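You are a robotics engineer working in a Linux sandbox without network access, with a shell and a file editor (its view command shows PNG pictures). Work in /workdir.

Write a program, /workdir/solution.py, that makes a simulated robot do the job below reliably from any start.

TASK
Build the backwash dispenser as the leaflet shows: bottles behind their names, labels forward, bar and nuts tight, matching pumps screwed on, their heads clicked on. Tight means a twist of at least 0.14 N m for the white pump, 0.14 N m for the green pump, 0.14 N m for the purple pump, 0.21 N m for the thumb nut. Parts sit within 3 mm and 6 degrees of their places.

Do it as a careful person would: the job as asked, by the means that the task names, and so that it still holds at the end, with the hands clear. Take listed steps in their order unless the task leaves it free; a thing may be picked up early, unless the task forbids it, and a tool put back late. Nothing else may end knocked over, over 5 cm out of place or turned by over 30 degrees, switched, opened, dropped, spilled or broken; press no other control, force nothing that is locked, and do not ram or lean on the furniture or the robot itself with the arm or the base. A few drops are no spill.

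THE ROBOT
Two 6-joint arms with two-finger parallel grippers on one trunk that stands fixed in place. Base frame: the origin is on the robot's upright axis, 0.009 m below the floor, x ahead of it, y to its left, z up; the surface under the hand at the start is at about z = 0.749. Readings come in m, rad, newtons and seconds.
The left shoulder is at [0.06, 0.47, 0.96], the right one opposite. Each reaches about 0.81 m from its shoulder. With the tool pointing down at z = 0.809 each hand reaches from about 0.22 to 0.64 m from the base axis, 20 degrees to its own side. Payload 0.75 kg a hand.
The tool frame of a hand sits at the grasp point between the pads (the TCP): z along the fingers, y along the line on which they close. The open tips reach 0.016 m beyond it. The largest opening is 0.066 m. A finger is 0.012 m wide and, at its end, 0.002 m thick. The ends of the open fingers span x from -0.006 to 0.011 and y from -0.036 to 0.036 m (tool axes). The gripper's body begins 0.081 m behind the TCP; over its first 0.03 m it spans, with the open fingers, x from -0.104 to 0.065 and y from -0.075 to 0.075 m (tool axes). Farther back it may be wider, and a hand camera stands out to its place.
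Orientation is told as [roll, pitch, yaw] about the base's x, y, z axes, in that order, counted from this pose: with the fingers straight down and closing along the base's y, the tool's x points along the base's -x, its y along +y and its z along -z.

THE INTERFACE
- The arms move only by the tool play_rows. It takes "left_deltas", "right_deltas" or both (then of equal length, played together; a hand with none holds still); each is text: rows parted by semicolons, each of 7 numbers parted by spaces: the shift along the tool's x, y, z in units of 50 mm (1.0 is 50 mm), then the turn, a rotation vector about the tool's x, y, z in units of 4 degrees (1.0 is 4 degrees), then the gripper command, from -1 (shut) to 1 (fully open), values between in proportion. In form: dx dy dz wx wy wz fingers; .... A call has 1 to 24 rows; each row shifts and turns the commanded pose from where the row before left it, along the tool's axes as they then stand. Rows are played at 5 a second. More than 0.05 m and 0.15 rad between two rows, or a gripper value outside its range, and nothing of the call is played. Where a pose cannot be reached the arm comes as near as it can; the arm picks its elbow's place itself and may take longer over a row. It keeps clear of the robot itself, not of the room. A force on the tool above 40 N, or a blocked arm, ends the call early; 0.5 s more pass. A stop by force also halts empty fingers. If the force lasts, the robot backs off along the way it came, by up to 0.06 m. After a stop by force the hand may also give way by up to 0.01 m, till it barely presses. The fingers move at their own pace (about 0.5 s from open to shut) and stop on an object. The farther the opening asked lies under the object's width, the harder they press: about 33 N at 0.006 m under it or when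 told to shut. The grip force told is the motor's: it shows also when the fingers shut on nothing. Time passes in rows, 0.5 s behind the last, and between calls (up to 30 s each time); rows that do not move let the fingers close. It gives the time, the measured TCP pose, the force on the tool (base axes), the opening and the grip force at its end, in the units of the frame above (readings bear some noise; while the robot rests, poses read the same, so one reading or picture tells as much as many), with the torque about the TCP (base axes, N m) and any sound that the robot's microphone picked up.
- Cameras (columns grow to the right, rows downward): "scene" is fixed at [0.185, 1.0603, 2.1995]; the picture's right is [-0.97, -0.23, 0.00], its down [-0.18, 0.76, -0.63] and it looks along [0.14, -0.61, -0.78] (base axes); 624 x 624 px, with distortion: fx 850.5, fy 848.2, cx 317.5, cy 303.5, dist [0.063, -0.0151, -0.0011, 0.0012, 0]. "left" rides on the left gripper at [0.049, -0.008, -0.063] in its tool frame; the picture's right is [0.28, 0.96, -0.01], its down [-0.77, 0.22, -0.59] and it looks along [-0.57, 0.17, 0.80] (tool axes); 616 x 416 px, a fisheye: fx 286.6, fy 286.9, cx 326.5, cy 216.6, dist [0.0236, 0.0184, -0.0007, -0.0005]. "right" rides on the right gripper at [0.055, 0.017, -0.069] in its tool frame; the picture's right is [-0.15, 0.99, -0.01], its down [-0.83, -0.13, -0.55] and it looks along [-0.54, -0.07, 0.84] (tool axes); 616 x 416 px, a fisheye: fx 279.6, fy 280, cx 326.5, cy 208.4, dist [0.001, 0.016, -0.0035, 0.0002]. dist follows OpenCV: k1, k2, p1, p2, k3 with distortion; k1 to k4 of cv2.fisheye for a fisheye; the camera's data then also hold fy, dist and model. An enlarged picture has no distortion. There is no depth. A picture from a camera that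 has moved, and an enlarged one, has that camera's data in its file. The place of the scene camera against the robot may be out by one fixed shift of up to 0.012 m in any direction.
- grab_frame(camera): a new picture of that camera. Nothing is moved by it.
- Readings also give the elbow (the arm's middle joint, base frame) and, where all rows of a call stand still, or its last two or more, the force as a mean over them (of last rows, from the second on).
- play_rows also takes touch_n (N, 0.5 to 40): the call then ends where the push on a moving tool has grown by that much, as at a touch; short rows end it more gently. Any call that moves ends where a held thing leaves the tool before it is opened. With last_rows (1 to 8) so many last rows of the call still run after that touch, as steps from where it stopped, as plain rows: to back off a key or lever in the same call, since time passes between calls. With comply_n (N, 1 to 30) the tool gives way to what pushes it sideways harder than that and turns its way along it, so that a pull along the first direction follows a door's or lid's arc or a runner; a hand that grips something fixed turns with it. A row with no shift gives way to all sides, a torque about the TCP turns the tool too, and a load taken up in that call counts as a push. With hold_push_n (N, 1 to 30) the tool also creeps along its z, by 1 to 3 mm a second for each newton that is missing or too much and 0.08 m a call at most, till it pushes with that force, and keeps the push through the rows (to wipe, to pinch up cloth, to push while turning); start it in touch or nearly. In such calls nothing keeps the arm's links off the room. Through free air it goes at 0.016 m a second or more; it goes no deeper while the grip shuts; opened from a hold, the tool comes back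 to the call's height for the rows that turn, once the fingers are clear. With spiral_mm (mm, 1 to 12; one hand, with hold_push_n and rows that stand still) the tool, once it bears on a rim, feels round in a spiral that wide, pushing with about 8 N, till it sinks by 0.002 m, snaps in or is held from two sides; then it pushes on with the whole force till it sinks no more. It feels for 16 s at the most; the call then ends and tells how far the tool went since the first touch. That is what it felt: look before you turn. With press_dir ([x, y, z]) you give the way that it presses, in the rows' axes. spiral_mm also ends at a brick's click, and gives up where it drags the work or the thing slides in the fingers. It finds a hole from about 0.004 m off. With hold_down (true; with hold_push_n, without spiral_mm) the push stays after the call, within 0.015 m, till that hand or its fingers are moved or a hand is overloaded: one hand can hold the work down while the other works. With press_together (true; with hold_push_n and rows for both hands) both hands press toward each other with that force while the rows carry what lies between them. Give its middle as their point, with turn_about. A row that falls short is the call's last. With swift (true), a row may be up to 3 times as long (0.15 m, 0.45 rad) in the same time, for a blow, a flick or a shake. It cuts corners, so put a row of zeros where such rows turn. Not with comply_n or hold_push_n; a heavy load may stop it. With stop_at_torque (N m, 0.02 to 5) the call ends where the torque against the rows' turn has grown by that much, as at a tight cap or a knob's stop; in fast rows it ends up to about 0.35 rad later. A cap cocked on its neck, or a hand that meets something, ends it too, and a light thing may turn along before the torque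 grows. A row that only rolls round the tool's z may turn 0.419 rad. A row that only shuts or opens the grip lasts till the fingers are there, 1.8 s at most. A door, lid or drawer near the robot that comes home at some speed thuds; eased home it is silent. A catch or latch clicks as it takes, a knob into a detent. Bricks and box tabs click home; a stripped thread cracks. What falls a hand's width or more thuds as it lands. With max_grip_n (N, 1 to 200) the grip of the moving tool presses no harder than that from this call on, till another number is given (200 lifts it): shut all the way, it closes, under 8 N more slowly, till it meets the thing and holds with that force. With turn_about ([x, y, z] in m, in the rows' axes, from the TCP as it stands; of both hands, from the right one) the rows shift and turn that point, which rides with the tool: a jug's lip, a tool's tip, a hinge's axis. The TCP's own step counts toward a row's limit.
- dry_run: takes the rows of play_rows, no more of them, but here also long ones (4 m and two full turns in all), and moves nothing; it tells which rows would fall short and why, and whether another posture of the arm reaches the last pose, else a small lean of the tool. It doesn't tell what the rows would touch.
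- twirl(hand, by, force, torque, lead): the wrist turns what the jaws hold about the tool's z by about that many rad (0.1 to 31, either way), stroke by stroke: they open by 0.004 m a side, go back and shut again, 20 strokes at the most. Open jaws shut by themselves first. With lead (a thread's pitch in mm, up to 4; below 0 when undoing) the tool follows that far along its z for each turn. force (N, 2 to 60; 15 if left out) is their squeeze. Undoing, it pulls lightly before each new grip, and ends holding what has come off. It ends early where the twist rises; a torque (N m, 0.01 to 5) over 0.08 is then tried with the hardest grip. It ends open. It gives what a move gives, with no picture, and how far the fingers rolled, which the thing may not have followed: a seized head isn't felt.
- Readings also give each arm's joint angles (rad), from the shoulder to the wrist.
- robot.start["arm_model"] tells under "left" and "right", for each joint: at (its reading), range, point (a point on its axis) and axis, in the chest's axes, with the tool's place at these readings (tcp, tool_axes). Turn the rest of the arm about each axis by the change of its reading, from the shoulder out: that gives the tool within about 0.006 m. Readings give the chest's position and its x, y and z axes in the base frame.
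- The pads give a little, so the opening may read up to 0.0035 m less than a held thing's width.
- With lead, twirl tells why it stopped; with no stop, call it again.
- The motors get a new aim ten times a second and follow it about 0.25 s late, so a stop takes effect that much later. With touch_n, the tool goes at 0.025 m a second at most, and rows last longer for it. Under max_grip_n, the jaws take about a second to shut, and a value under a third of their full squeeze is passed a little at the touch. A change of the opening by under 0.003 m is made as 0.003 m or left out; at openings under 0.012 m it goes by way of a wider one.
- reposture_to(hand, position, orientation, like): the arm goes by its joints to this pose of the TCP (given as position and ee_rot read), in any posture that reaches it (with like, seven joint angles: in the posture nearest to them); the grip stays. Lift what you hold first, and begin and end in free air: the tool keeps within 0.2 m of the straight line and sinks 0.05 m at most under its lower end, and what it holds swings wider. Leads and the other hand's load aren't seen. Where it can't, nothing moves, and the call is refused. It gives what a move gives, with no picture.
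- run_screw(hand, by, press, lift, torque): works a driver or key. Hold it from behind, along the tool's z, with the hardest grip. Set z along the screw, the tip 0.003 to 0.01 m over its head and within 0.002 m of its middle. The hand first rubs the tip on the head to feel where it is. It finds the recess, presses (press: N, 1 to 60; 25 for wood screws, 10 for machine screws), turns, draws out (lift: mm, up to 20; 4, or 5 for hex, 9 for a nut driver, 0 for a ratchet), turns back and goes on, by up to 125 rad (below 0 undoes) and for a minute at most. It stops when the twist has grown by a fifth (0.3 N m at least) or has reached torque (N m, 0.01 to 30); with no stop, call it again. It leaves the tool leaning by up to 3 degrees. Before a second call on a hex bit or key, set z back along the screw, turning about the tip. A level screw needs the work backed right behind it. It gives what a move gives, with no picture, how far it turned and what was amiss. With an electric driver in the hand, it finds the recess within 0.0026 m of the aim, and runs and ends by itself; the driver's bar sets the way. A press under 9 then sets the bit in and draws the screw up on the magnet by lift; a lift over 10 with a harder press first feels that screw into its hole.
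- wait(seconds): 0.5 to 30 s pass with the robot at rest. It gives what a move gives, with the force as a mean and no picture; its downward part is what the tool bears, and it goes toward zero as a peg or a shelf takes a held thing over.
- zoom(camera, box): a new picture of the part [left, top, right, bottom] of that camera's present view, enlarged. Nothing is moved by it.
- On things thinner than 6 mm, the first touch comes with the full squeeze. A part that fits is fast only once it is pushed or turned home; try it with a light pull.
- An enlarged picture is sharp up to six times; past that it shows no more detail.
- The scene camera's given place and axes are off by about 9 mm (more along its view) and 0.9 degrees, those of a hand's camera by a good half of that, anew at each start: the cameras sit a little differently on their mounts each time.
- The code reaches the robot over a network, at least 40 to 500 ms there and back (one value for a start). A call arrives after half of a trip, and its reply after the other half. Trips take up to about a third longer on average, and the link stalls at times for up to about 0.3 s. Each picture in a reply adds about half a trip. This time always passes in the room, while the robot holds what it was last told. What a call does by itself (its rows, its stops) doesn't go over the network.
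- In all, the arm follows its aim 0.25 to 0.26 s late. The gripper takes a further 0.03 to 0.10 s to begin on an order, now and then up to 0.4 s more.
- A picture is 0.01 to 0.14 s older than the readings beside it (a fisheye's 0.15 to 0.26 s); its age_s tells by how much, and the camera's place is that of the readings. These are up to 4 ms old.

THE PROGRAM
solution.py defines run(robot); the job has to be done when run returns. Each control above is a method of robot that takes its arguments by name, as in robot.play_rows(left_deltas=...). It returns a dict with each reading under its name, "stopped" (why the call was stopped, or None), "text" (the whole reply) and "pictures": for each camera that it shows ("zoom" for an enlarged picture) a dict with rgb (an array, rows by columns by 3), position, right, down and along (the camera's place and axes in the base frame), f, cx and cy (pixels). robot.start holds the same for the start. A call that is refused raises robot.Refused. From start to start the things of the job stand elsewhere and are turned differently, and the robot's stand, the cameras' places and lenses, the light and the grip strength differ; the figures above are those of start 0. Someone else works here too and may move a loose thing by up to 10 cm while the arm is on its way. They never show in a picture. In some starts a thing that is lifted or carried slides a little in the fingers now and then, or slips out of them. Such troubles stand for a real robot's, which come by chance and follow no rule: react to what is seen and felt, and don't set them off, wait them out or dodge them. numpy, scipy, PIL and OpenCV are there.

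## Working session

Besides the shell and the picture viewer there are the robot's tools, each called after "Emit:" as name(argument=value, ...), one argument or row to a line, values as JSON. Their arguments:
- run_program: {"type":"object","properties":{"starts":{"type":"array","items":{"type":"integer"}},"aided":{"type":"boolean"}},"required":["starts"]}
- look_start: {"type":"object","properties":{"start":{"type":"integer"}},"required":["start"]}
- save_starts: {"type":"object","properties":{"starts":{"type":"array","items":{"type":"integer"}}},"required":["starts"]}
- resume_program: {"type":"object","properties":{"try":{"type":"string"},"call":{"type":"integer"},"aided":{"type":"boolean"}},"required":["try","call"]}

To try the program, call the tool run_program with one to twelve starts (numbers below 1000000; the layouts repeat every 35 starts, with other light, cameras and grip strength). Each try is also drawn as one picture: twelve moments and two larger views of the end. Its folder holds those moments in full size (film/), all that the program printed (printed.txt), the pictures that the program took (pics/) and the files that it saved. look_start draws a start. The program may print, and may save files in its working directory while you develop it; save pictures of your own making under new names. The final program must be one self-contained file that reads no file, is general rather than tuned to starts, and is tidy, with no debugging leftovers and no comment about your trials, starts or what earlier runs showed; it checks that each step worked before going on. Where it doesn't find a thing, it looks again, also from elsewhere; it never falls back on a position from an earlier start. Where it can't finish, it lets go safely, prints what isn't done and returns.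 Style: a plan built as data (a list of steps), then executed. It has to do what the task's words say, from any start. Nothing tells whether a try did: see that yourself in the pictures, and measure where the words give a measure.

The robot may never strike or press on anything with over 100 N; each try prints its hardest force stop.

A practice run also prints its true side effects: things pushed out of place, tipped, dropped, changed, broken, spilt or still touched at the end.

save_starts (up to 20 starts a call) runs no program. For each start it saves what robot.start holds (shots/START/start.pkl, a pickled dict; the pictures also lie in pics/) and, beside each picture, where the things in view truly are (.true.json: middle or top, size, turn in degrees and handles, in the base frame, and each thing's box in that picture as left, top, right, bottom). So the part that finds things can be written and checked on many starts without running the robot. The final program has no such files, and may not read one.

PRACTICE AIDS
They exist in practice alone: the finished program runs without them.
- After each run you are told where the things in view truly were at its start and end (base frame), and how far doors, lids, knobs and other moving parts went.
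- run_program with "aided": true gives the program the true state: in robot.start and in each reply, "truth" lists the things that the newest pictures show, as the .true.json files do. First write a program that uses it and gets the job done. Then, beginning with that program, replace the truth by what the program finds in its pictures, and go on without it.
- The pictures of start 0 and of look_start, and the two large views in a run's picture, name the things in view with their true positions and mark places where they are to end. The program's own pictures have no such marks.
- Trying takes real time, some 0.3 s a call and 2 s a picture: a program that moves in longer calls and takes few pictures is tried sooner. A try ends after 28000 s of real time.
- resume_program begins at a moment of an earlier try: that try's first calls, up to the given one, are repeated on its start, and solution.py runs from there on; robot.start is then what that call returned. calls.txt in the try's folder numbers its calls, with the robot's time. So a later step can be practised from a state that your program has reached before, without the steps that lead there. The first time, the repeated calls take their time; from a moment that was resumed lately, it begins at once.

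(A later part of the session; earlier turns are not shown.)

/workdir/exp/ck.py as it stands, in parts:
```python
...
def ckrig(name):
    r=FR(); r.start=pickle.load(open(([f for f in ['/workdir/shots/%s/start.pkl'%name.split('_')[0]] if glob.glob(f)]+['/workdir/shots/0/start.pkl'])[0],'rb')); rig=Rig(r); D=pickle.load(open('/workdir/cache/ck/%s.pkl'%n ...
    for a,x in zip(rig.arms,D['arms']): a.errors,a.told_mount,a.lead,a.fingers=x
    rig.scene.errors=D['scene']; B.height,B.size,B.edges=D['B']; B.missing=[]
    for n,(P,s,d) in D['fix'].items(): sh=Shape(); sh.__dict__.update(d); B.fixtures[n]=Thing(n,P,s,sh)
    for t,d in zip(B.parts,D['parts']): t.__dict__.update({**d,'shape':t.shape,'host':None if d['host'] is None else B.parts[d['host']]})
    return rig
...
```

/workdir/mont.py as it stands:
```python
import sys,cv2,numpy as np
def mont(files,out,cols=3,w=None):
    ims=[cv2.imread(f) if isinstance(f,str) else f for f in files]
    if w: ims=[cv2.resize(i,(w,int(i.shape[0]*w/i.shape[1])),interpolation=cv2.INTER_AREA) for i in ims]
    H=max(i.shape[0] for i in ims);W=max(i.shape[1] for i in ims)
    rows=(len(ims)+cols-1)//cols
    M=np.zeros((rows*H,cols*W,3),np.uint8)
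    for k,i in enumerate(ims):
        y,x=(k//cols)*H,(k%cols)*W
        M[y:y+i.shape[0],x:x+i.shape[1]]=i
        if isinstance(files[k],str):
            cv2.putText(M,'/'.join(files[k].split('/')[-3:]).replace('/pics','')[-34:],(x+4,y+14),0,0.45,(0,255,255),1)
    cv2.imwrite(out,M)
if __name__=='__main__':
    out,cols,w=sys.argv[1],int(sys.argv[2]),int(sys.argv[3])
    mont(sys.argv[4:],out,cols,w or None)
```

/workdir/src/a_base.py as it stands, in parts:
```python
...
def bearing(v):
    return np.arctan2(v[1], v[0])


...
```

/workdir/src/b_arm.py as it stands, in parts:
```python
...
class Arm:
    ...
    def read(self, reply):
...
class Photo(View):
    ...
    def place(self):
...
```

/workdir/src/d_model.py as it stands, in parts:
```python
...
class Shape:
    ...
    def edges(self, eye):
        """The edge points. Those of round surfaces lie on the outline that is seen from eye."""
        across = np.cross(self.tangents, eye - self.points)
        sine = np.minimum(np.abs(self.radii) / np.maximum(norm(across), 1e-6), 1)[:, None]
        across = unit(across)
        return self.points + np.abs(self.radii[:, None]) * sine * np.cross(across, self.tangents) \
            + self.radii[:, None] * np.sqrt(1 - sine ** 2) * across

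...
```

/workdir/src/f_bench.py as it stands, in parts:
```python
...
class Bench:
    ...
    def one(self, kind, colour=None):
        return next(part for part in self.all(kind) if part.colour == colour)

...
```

View /workdir/v/a.jpg

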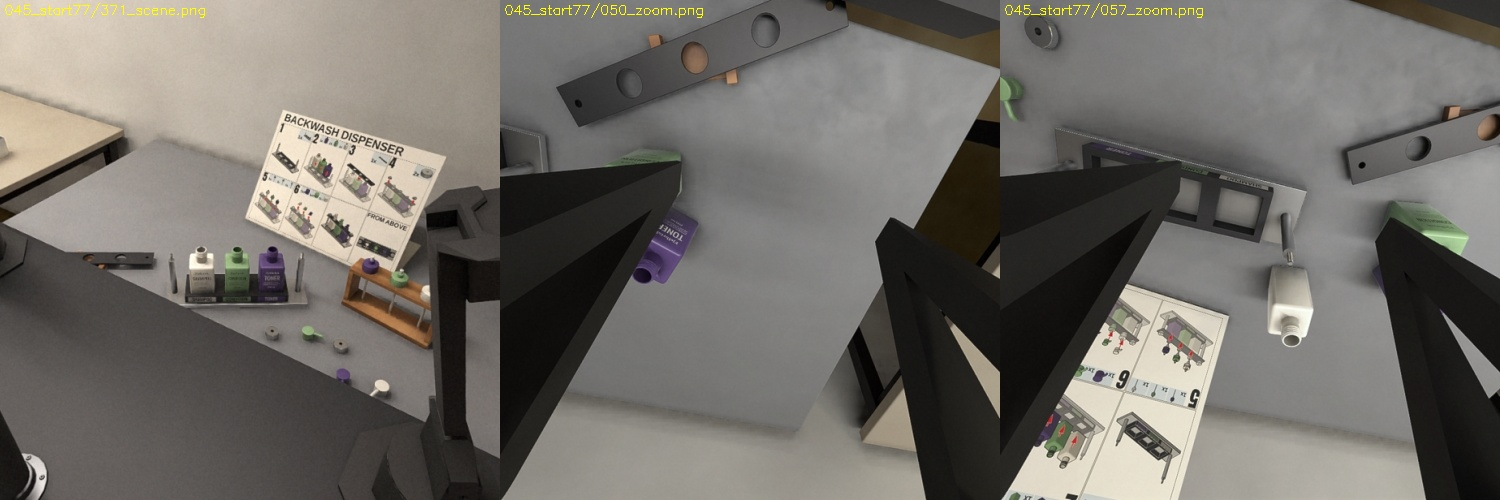

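```bash
cd /workdir && sed -n 95,178p src/a_base.py; ls shots | tr '\n' ' '; python3 - <<'E'
exec(open('/workdir/exp/ck.py').read())
S={}
for f in glob.glob('/workdir/cache/ck/*.pkl'):
    n,t=f.split('/')[-1][:-4].split('_'); S.setdefault(int(n),[]).append((float(t),f.split('/')[-1][:-4]))
for n in sorted(S,key=lambda n:(n%35,n)):
    try: B=ckrig(min(S[n])[1]).bench
    except Exception as e: continue
    if n%35<10 and len(B.edges): print(n%35,n,'edge %.0f %.0f sides %.0f %.0f'%(-B.edges[0,2]*1e3,np.degrees(bearing(B.edges[0])),B.edges[1,2]*1e3,B.edges[2,2]*1e3),*[np.int_(np.append(t.place[:2],1)@B.edges[:2].T*1e3) for t in (B.base,B.one('bar'),B.fixtures['stand'],B.fixtures['leaflet'])])
E
```

```text
def angle_between(a, b):
    return np.arccos(np.clip(np.sum(a * b, -1), -1, 1))


def wrap(angle, period=2 * np.pi):
    return (angle + period / 2) % period - period / 2


def bearing(v):
    return np.arctan2(v[1], v[0])


def heading(angle):
    return np.array([np.cos(angle), np.sin(angle), 0.0])


def yaw_of(pose):
    return bearing(pose[:, 0])


def tilt_of(pose):
    return np.arccos(np.clip(pose[2, 2], -1, 1))


def skew(v):
    s = np.zeros(v.shape[:-1] + (3, 3))
    s[..., 0, 1], s[..., 0, 2], s[..., 1, 2] = -v[..., 2], v[..., 1], -v[..., 0]
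    return s - np.swapaxes(s, -1, -2)


def orthonormal(matrix):
    u, _, vt = np.linalg.svd(matrix)
    return u @ vt


def camera_pose(picture):
    axes = np.array([picture["right"], picture["down"], picture["along"]], float).T
    return frame(picture["position"], orthonormal(axes))


class Chain:
    """Kinematics of one arm, from the robot's own arm model."""

    def __init__(self, start, hand):
        model = start["arm_model"][hand]
        chest = np.array([0.0, 0.0, round(start["chest position"][2], 3)])
        self.at = np.array(model["at"])[JOINTS]
        self.points = np.array(model["point"])[JOINTS] + chest
        self.axes = unit(np.array(model["axis"])[JOINTS])
        self.low, self.high = np.array(model["range"])[JOINTS].T
        self.tool = frame(model["tcp"] + chest, orthonormal(np.array(model["tool_axes"]).T))
        self.shoulder = self.points[1]

    def links(self, q):
        """The tool's pose, and a point on and the direction of each joint's axis."""
        turn, shift = np.eye(3), np.zeros(3)
        points, axes = np.empty((6, 3)), np.empty((6, 3))
        for j, (point, axis) in enumerate(zip(self.points, self.axes)):
            points[j], axes[j] = turn @ point + shift, turn @ axis
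            turn = turn @ rot(axis * (q[j] - self.at[j]))
            shift = points[j] - turn @ point
        return frame(shift, turn) @ self.tool, points, axes

    def pose(self, q):
        return self.links(q)[0]

    def jacobian(self, q):
        tool, points, axes = self.links(q)
        return tool, np.vstack([np.cross(axes, tool[:3, 3] - points).T, axes.T])

    def solve(self, goal, q):
        """The joint angles near q that reach goal, or None."""
        q = np.array(q, float)
        for _ in range(30):
            tool, jacobian = self.jacobian(q)
            error = gap(tool, goal)
            if np.abs(error).max() < 2e-6:
                return q
            step = np.linalg.solve(jacobian.T @ jacobian + 1e-6 * np.eye(6), jacobian.T @ error)
            q += step * min(1.0, 0.6 / np.abs(step).max())
            q[2] = max(q[2], 0.1)
        return None
0 1 10 11 12 13 14 15 16 17 18 19 2 20 21 22 23 24 25 26 27 28 29 3 30 31 32 33 34 4 5 51 53 55 6 60 61 63 66 67 7 8 9 0 35 edge 262 -2 sides 662 636 [252 644] [183 319] [256 955] [537 592]
0 70 edge 262 -2 sides 667 636 [252 645] [184 320] [255 956] [527 594]
1 36 edge 291 -4 sides 592 515 [206 601] [119 342] [309 826] [543 561]
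1 71 edge 291 -4 sides 595 704 [206 605] [119 346] [310 830] [542 572]
2 37 edge 317 1 sides 588 705 [250 633] [ 78 330] [308 981] [527 580]
2 72 edge 317 1 sides 597 710 [250 636] [ 78 335] [307 983] [522 567]
3 38 edge 287 2 sides 608 686 [204 605] [104 378] [300 942] [526 566]
3 73 edge 289 2 sides 617 684 [203 606] [103 381] [297 942] [522 555]
4 39 edge 195 7 sides 498 613 [297 430] [126 229] [339 801] [561 437]
5 40 edge 296 1 sides 606 692 [177 633] [141 294] [ 298 1005] [521 531]
5 75 edge 298 1 sides 607 697 [175 634] [138 295] [ 295 1006] [511 546]
7 7 edge 231 -0 sides 681 616 [191 652] [ 23 323] [ 233 1004] [469 743]
7 77 edge 228 -1 sides 682 616 [193 652] [ 21 323] [ 241 1005] [476 727]
8 78 edge 323 4 sides 531 761 [245 677] [ 93 426] [271 976] [489 616]
9 79 edge 301 2 sides 694 606 [183 710] [146 329] [294 968] [504 549]
```

```bash
cd /workdir && W=150 N=30 ./lg 045 69 1085 1165 'fit|twist|roll|home|EXC|seated'; echo;  W=150 N=14 ./lg 045 79 1245 1275 'fit|twist|roll|home|EXC|seated'; echo; W=190 N=30 ./lg 045 70 490 530; echo;  W=190 N=30 ./lg 045 69 468 540 | cut -c1-150
```

```text
1088 roll 4.75 M0.09 [336.7 -102.7 866.6]
1095 roll 2.70 M-0.21 [338. -102.4 868.1]
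1100 twist 0.05 0.05 0.19 0.3 0.35
1105 fit#126 base 0.70 [0.2 -0.7 -1.4 0. 0. 0.1] [335.3 -29.5 731.5] y-87.7 t0.0 T[341 -25 792] y-87 t0
1105 fit#127 base 0.70 [0. -0. -0.1 0. 0. 0.] [335.4 -29.5 731.4] y-87.7 t0.0 T[341 -25 792] y-87 t0
1108 fit#128 purple bottle 0.67 [0.9 -0.7 -0.3 0. -0. 2.7] [337.5 -104.8 742.6] y-88.8 t0.5 T[345 -99 803] y-88 t0
1108 fit#129 purple pump 0.63 [-0.4 1.7 1. 3.5 16.3 -0.1] [337.7 -102.6 849.5] y38.6 t0.8 T[345 -99 824] y70 t0
1108 home purple pump False [-0.4 1.6 3.1 6.6 7.7 -0.1]
1108 EXC Setback the purple pump isn't screwed down
1138 fit#130 base 0.69 [-0.6 1. 2. 0. 0. 0.4] [334.7 -28.5 733.4] y-87.7 t0.0 T[341 -25 792] y-87 t0
1138 fit#131 white head 0.86 [-0. 0.7 0.7 0. 0. 4.] [451. -283.6 733.1] y-85.7 t0.0 T[449 -280 743] y-85 t0
1138 fit#132 green head 0.69 [-0.3 0.8 0.7 0. 0. 5.4] [450.9 -229.5 732.9] y-101.3 t0.0 T[449 -223 743] y-101 t0
1138 fit#133 purple head 0.74 [0.2 -0.3 -0.5 0. 0. 12.2] [326.6 -360.9 732.7] y-159.1 t0.0 T[332 -348 743] y-159 t0
1144 fit#134 purple bottle 0.73 [-0.4 1.2 0.2 -0. -0. 1.1] [336.4 -102.6 744.9] y-88.7 t0.5 T[345 -99 803] y-88 t0
1145 fit#135 purple pump 0.72 [0.6 -1.8 -2.8 -1.5 -16.6 0.] [337.2 -102.2 848.9] y38.7 t0.2 T[345 -99 824] y70 t0
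1145 seated purple pump True [0.2 -0.2 0.2 5.1 -8.9 0.]
1159 roll 0.09 M-0.27 [337.7 -103. 868.8]
1164 twist 0.01 0.06 0.12 0.3 0.29

1245 roll 4.74 M0.01 [345.7 55.1 861.8]
1250 roll 1.82 M-0.04 [345.9 53.2 862.6]
1257 twist 0.0 0.15 0.19 0.2 0.24 0.18 0.08
1262 fit#152 base 0.40 [-10.9 9.4 -0.8 0. 0. 5.2] [337.6 -11.6 728.] y91.7 t0.0 T[350 -25 793] y91 t0
1262 fit#153 base 0.69 [-0. -0.1 -0. 0. 0. -0.4] [349.1 -21.4 728.1] y91.6 t0.0 T[350 -25 793] y91 t0
1264 roll 1.59 M0.01 [345.5 52.4 900.9]
1265 fit#154 purple bottle 0.58 [1.1 -1.4 0.2 0. -0. -0.1] [346.7 53.9 739.] y92.6 t0.1 T[348 50 803] y90 t0
1265 fit#155 purple pump 0.68 [-0.7 0.1 1.4 24.5 8.4 -0.5] [346.1 53.7 847.1] y40.3 t0.6 T[348 50 825] y-5 t0
1265 home purple pump False [-0.8 -0.4 3.3 4. 8.5 -0.]
1265 EXC Setback the purple pump isn't screwed down

505 lower m26.3 1.1/47.5 0.6/40.7 1.0/35.4 0.2/32.7 0.2/30.8 0.5/29.1 0.7/27.6 0.5/27.6 1.0/27.8 0.4/27.2 0.8/27.1 1.2/26.8 0.4/26.0 0.3/25.2 0.2/25.3 1.4/25.4 1.4/25.4 2.0/25.6 F [4.9 -6.1 
507 fit#53 base 0.00 NO [0. 0. 0. 0. 0. 0.] [308.3 -38.6 748.7] y87.7 t0.0 T[312 -40 806] y88 t0
508 fit#54 bar 0.86 [-0.1 0.1 -0.1 2.5 0.6 -0.2] [308. -34.9 890.] y87.8 t0.1 T[312 -35 894] y88 t1
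525 lower m26.3 0.2/47.2 1.5/41.5 1.0/36.5 1.2/34.1 0.5/31.4 0.7/29.0 0.4/28.8 1.2/25.9 0.3/25.8 0.7/25.3 0.8/22.5 0.6/18.8 0.5/18.3 0.7/17.7 0.8/16.8 0.9/14.6 1.3/14.0 F [1.8 -2.9 12.7]
527 fit#55 base 0.00 NO [0. 0. 0. 0. 0. 0.] [308.3 -38.6 748.7] y87.7 t0.0 T[312 -40 806] y88 t0
528 fit#56 bar 0.41 NO [1.1 0.1 -8.8 127.6 8.1 31.8] [307.1 -40.7 866.3] y89.2 t5.8 T[310 -41 870] y88 t9
528 fit#57 bar 0.18 NO [-11.6 5.7 -10.3 197.1 -130.5 -200.6] [294.4 -35.2 864.8] y76.3 t12.1 T[310 -41 870] y88 t9
528 fit#58 bar 0.18 NO [-11.1 0.5 -11.4 200.2 -185.2 -226.4] [294.8 -40.4 863.7] y75.1 t14.3 T[310 -41 870] y88 t9
528 EXC Setback the bar doesn't lie in the fingers as it should

468 fit#50 bar 0.81 [0. -0.3 -0.1 -37.9 -2.8 -3.3] [336.1 -29.5 864.5] y92.5 t4.2 T[342 -25 869] y93 t5
483 !! stopped in row 1 (left hand): the held thing left the tool
486 lower m27.7 0.5/47.2 0.4/42.5 0.5/37.9 0.5/33.7 0.4/31.8 0.3/29.9 0.7/28.1 0.2/28.0 0.3/27.9 0.6/27.6 0.2/26.0 0.6/25.9 0.3/23.5 0.3/20.7 0.5/20.4
488 MOVED green conditioner bottle [-1. 2. 17.] yaw -1.0 tilt 0 since 468
488 fit#51 base 0.00 NO [0. 0. 0. 0. 0. 0.] [337. -29.3 731.1] y-87.6 t0.0 T[342 -25 792] y-87 t0
489 fit#52 bar 0.29 NO [-0.2 1.4 0.5 -11.5 -5.9 -28.5] [335.6 -26.4 869.5] y91.3 t1.3 T[342 -25 854] y93 t0
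489 fit#53 bar 0.35 NO [-1.5 2. -2.2 109. 13.7 -47.3] [334.3 -25.8 866.8] y90.1 t6.0 T[342 -25 854] y93 t0
489 fit#54 bar 0.69 [-0.4 -1.8 -18.4 6.2 53. -17.6] [335.4 -29.6 850.6] y91.9 t2.4 T[342 -25 854] y93 t0
508 lower m27.7 0.3/45.5 0.2/41.6 0.8/37.4 0.7/35.3 0.7/32.6 0.4/31.3 0.7/29.8 0.6/29.4 0.8/29.5 0.4/29.1 0.3/28.2 1.1/28.3 0.3/26.9 0.6/25.9 0.8/24.8
510 MOVED green conditioner bottle [2. 0. 12.] yaw 1.0 tilt 3 since 489
510 fit#55 base 0.82 [-1.6 -0.1 0. 0. 0. -2.7] [335.4 -29.4 731.1] y-87.8 t0.0 T[342 -25 792] y-87 t0
511 fit#56 bar 0.73 [-0.2 -0.4 -0.5 -14.2 -1.7 -9.2] [335.6 -28.5 861.5] y92.6 t1.9 T[342 -24 866] y93 t3
533 lower m27.7 0.3/44.9 0.6/41.1 1.3/39.6 0.0/34.3 0.2/32.5 0.7/29.6 0.1/27.8 0.1/27.9 0.4/26.9 1.0/26.9 0.3/24.8 0.6/22.7 0.5/20.9 1.1/18.3 1.9/14.8
537 MOVED green conditioner bottle [0. -2. -29.] yaw 0.0 tilt 0 since 511
537 fit#57 base 0.72 [0.3 -0.7 0.4 0. 0. -0.3] [335.6 -30.1 731.5] y-87.8 t0.0 T[342 -25 792] y-87 t0
538 fit#58 bar 0.79 [-0.5 -1.4 -0.9 29.6 8.6 -4.5] [337.1 -30.6 832.7] y92.2 t0.3 T[343 -25 837] y93 t0
538 seated bar True [1.5 -0.5 -0.6 2.4 4.4 0.6]
538 STEP 8 screw thumb nut 1 tight cpu40
538 pick nut right lean 0.0 cost 0.0 r 0.37->0.41 to [340.9 -166.1 839.6] y2.2 t0.0
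```

```bash
cd /workdir && for s in 68 69 70 71 73 75 79; do echo "== $s"; awk '/STEP 7/,/STEP 8/' runs/045_start$s/log.txt | sed -E 's/ +/ /g; s/\[ /[/g; s/ \]/]/g; s/^([0-9]+)\/[0-9]+/\1/' | grep -E 'pick|lower m2|fit' | awk '/lower/{n=NF; printf "%s lower n%d ...",$1,n; for(i=n-8;i<=n;i++) printf " %s",$i; print ""; c++; next} c<1' | cut -c1-130; done; python3 mont.py v/a.jpg 2 800 runs/045_start70/f05{0,1,2,3}.jpg
```

```text
== 68
445 pick bar left lean 0.0 cost 2.8 r 0.42->0.56 to [301.2 -33.2 850.] y-100.1 t0.0
453 fit#45 bar 0.84 [0.1 -0.7 -1.6 0. 0. 0.6] [429.1 260.3 760.1] y77.7 t0.0 T[429 264 764] y78 t0
471 fit#46 bar 0.84 [0.2 1. 1. 1.7 7. -2.8] [430.5 260.4 792.8] y77.6 t0.1 T[431 264 796] y78 t0
476 fit#47 base 0.74 [1.2 0.4 -1. 0. 0. -2.9] [302.4 -32.8 750.] y-100.2 t0.0 T[305 -31 808] y-100 t0
477 fit#48 bar 0.86 [-0.2 0.2 0. 0.5 3.8 0.] [217.1 -48.6 917.5] y-99.9 t0.3 T[220 -48 922] y-99 t0
482 fit#49 base 0.70 [-0.5 0.2 -0.5 0. 0. 5.5] [301.8 -32.7 749.6] y-99.9 t0.0 T[305 -31 808] y-100 t0
482 fit#50 base 0.96 [-0.2 0. -0. 0. 0. 0.2] [301.6 -32.6 749.5] y-99.9 t0.0 T[305 -31 808] y-100 t0
483 fit#51 bar 0.87 [0. 0.1 0.1 -0.1 0.8 0.4] [302.7 -32.4 900.5] y-100.1 t0.4 T[306 -31 905] y-100 t0
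502 lower n26 ... 0.5/11.9 0.4/9.3 0.5/5.7 0.8/4.9 1.2/4.9 F [5. -11.1 11.1]
== 69
412 pick bar left lean 0.2 cost 0.7 r 0.49->0.57 to [335.6 -28.8 834.7] y92.4 t0.0
418 fit#42 bar 0.87 [0.5 0.1 -0.2 0. 0. 0.7] [546.4 552.1 731.6] y179.7 t0.0 T[545 558 736] y-180 t0
434 fit#43 bar 0.83 [0.4 0.7 0.5 -2.7 -1.8 5.9] [546. 554.1 761.9] y180.0 t0.4 T[545 560 766] y-179 t0
438 fit#44 base 0.63 [1. -0.4 -1.3 0. 0. -0.6] [336.6 -29.2 731.5] y-87.7 t0.0 T[342 -25 792] y-87 t0
439 fit#45 bar 0.78 [0. -0.3 -0.6 -2.7 1. -1.6] [212.1 76.6 900.4] y92.0 t0.3 T[217 79 905] y93 t1
447 fit#46 base 0.62 [0.4 -0.1 -0.4 0. 0. 0.3] [337. -29.3 731.1] y-87.6 t0.0 T[342 -25 792] y-87 t0
447 fit#47 base 0.00 NO [0. 0. 0. 0. 0. 0.] [337. -29.3 731.1] y-87.6 t0.0 T[342 -25 792] y-87 t0
448 fit#48 bar 0.77 [-0.1 0. 0.5 2.4 2.8 1.9] [337. -29.1 887.3] y92.4 t0.6 T[343 -25 892] y93 t1
465 lower n24 ... 0.6/20.6 0.2/17.3 0.4/14.5 0.5/11.5 0.8/11.1 F [4.2 -6.4 12.8]
486 lower n24 ... 0.3/23.5 0.3/20.7 0.5/20.4 0.7/20.2 1.4/20.1 F [4.3 -8.9 10.5]
508 lower n26 ... 0.8/24.8 0.5/22.5 0.7/21.6 1.2/21.7 1.3/21.6 F [4.3 -9.9 7.7]
533 lower n29 ... 1.5/6.6 2.1/4.5 2.1/3.1 2.4/1.7 2.6/1.7 F [4.6 -12.8 11.5]
== 70
456 pick bar left lean 0.5 cost 2.9 r 0.42->0.57 to [308.2 -39.3 845.5] y87.9 t0.0
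462 fit#46 bar 0.88 [-0.2 0.4 -1.1 0. 0. -0.5] [457.8 327.7 760.] y53.8 t0.0 T[460 327 765] y54 t0
476 fit#47 bar 0.81 [-0.2 -0. 1.3 1.7 4.1 2.5] [460. 328. 793.2] y53.8 t0.1 T[463 328 797] y54 t0
478 fit#48 base 0.86 [0.1 0.6 0.3 0. 0. -2.1] [308.3 -38.6 749.3] y87.8 t0.0 T[312 -40 806] y88 t0
479 fit#49 bar 0.86 [-0. 0.2 -0.1 -0.5 2.3 -0.6] [394.8 67.6 904.5] y88.1 t1.1 T[398 68 908] y88 t1
486 fit#50 base 0.86 [-0. 0.1 0.1 0. 0. -0.5] [308.3 -38.6 749.4] y87.7 t0.0 T[312 -40 806] y88 t0
486 fit#51 base 0.00 NO [0. 0. 0. 0. 0. 0.] [308.3 -38.6 749.4] y87.7 t0.0 T[312 -40 806] y88 t0
487 fit#52 bar 0.85 [-0.1 -0.1 -0.1 1.6 1.9 1.] [308.3 -39.4 896.2] y88.0 t0.4 T[312 -39 900] y88 t1
505 lower n25 ... 0.3/25.2 0.2/25.3 1.4/25.4 1.4/25.4 2.0/25.6 F [4.9 -6.1 10.9]
525 lower n24 ... 0.5/18.3 0.7/17.7 0.8/16.8 0.9/14.6 1.3/14.0 F [1.8 -2.9 12.7]
603 lower n27 ... 0.2/10.0 0.3/7.2 0.4/5.2 0.7/4.7 1.1/4.5 F [5.4 -7.1 12.6]
== 71
567 pick bar left lean 0.2 cost 0.9 r 0.51->0.58 to [342.8 -35.7 838.3] y90.6 t0.0
574 fit#67 bar 0.85 [1.4 0.7 0.5 0. 0. 2.] [569.7 499.3 738.2] y-180.0 t0.0 T[570 498 741] y180 t0
592 fit#68 bar 0.84 [0.6 0.5 0.1 2.3 -8. 2.5] [570.2 502.3 769.] y-179.7 t0.2 T[570 502 772] y-180 t0
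596 fit#69 base 0.54 [0.4 -0.1 0.5 0. 0. 0.1] [343.2 -35.8 735.9] y90.6 t0.0 T[343 -37 798] y91 t0
597 fit#70 bar 0.82 [-0.2 -0.2 -0.8 -1.5 0. -1.9] [260.1 74.5 902.1] y90.5 t0.7 T[261 74 907] y90 t1
604 fit#71 base 0.54 [-0.1 0.1 0.5 0. 0. 1.6] [343.1 -35.7 736.4] y90.7 t0.0 T[343 -37 798] y91 t0
604 fit#72 base 0.00 NO [0. 0. 0. 0. 0. 0.] [343.1 -35.7 736.4] y90.7 t0.0 T[343 -37 798] y91 t0
605 fit#73 bar 0.87 [-0.1 -0.2 0. -1.8 1.2 -0.2] [343.4 -35. 891.3] y90.5 t0.5 T[344 -35 896] y90 t1
632 lower n34 ... 0.4/2.0 0.4/0.5 0.5/0.6 0.5/0.6 0.6/0.5 F [-0.4 -2.7 10.2]
== 73
537 pick bar left lean 0.3 cost 0.7 r 0.51->0.57 to [340.1 -30.9 848.7] y94.1 t0.0
542 fit#55 bar 0.91 [0.4 0.2 -0.1 0. 0. -0.2] [571. 449.3 747.7] y-179.9 t0.0 T[570 451 751] y-180 t0
561 fit#56 bar 0.88 [-0. 0.1 0.1 -1.3 -0.9 0.6] [571.3 449.9 779.2] y179.9 t0.5 T[570 452 783] y-180 t0
565 fit#57 base 0.66 [-0.3 -0.1 0.6 0. 0. 4.2] [339.9 -31. 747.9] y94.3 t0.0 T[340 -30 808] y94 t0
566 fit#58 bar 0.84 [-0.1 0.1 -0.1 0.7 0.9 -1.] [253.2 73.7 912.9] y93.9 t0.3 T[253 75 917] y94 t0
573 fit#59 base 0.64 [-0.2 0.1 0.3 0. 0. 0.3] [339.7 -30.9 748.2] y94.3 t0.0 T[340 -30 808] y94 t0
573 fit#60 base 0.00 NO [0. 0. 0. 0. 0. 0.] [339.7 -30.9 748.2] y94.3 t0.0 T[340 -30 808] y94 t0
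574 fit#61 bar 0.89 [0.1 0.1 -0.1 -0.1 1.2 0.5] [340.9 -31.8 903.5] y94.7 t0.1 T[341 -30 907] y95 t0
599 lower n32 ... 0.3/5.9 0.4/3.1 0.9/2.1 1.6/0.9 1.5/-0.1 F [4.3 -6.4 10.4]
== 75
503 pick bar left lean 0.2 cost 3.3 r 0.40->0.59 to [345.6 -40.8 848.5] y93.0 t0.0
509 fit#49 bar 0.84 [-0.2 -0.3 -1.6 0. 0. 1.3] [429.9 316.8 757.8] y87.1 t0.0 T[435 317 762] y87 t0
524 fit#50 bar 0.87 [-0.2 -0.1 0.3 -5.3 6. -0.7] [433.4 315.7 789.5] y87.2 t0.7 T[439 316 794] y87 t1
528 fit#51 base 0.59 [-0.7 0.2 0.3 0. 0. -0.7] [344.9 -40.7 746.1] y93.0 t0.0 T[351 -41 807] y93 t0
529 fit#52 bar 0.81 [0.1 -0.4 -0.4 -1.3 0.5 -2.4] [222.7 21.8 917.] y93.1 t0.3 T[227 22 921] y93 t0
536 fit#53 base 0.58 [-0.3 -0. 0.3 0. 0. 1.2] [344.6 -40.7 746.3] y93.0 t0.0 T[351 -41 807] y93 t0
536 fit#54 base 0.58 [-0.1 -0. -0. 0. 0. 0.5] [344.4 -40.7 746.3] y93.0 t0.0 T[351 -41 807] y93 t0
537 fit#55 bar 0.85 [-0.3 0.4 0.4 1.9 2. 1.2] [345.2 -40.7 903.5] y93.3 t0.2 T[350 -41 907] y93 t0
556 lower n26 ... 0.3/14.0 0.3/10.1 0.7/6.2 0.4/3.9 1.2/3.9 F [4.2 -6.6 12.6]
== 79
644 pick bar left lean 0.1 cost 3.4 r 0.39->0.57 to [349.2 -20.3 830.6] y91.3 t0.0
650 fit#79 bar 0.89 [-0.8 -0.5 -1.5 0. 0. 3.1] [434.4 374.7 739.6] y82.4 t0.0 T[440 372 748] y82 t0
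666 fit#80 bar 0.86 [0.2 0.4 1.1 -1.3 8.8 -1.7] [436. 375. 769.4] y82.4 t0.6 T[441 372 777] y82 t0
670 fit#81 base 0.56 [-0. -1.3 0.5 0. 0. 5.8] [349.2 -21.6 728.3] y91.6 t0.0 T[350 -25 793] y91 t0
671 fit#82 bar 0.82 [0.3 -0.3 -0.4 -0.9 -0.6 -0.5] [228.4 87. 895.5] y91.5 t0.4 T[230 85 903] y91 t1
679 fit#83 base 0.59 [-0.1 0.1 0.2 0. 0. 0.4] [349.1 -21.6 728.4] y91.6 t0.0 T[350 -25 793] y91 t0
679 fit#84 base 0.82 [-0. -0. -0. 0. 0. -1.] [349.1 -21.6 728.4] y91.6 t0.0 T[350 -25 793] y91 t0
680 fit#85 bar 0.87 [0. -0.1 0.7 0.7 0.6 0.5] [350.4 -22.5 887.7] y91.6 t0.2 T[351 -25 896] y91 t0
699 lower n26 ... 0.5/13.9 0.3/9.9 0.4/7.9 0.3/4.9 0.6/4.8 F [5.3 -9.6 13.1]
```

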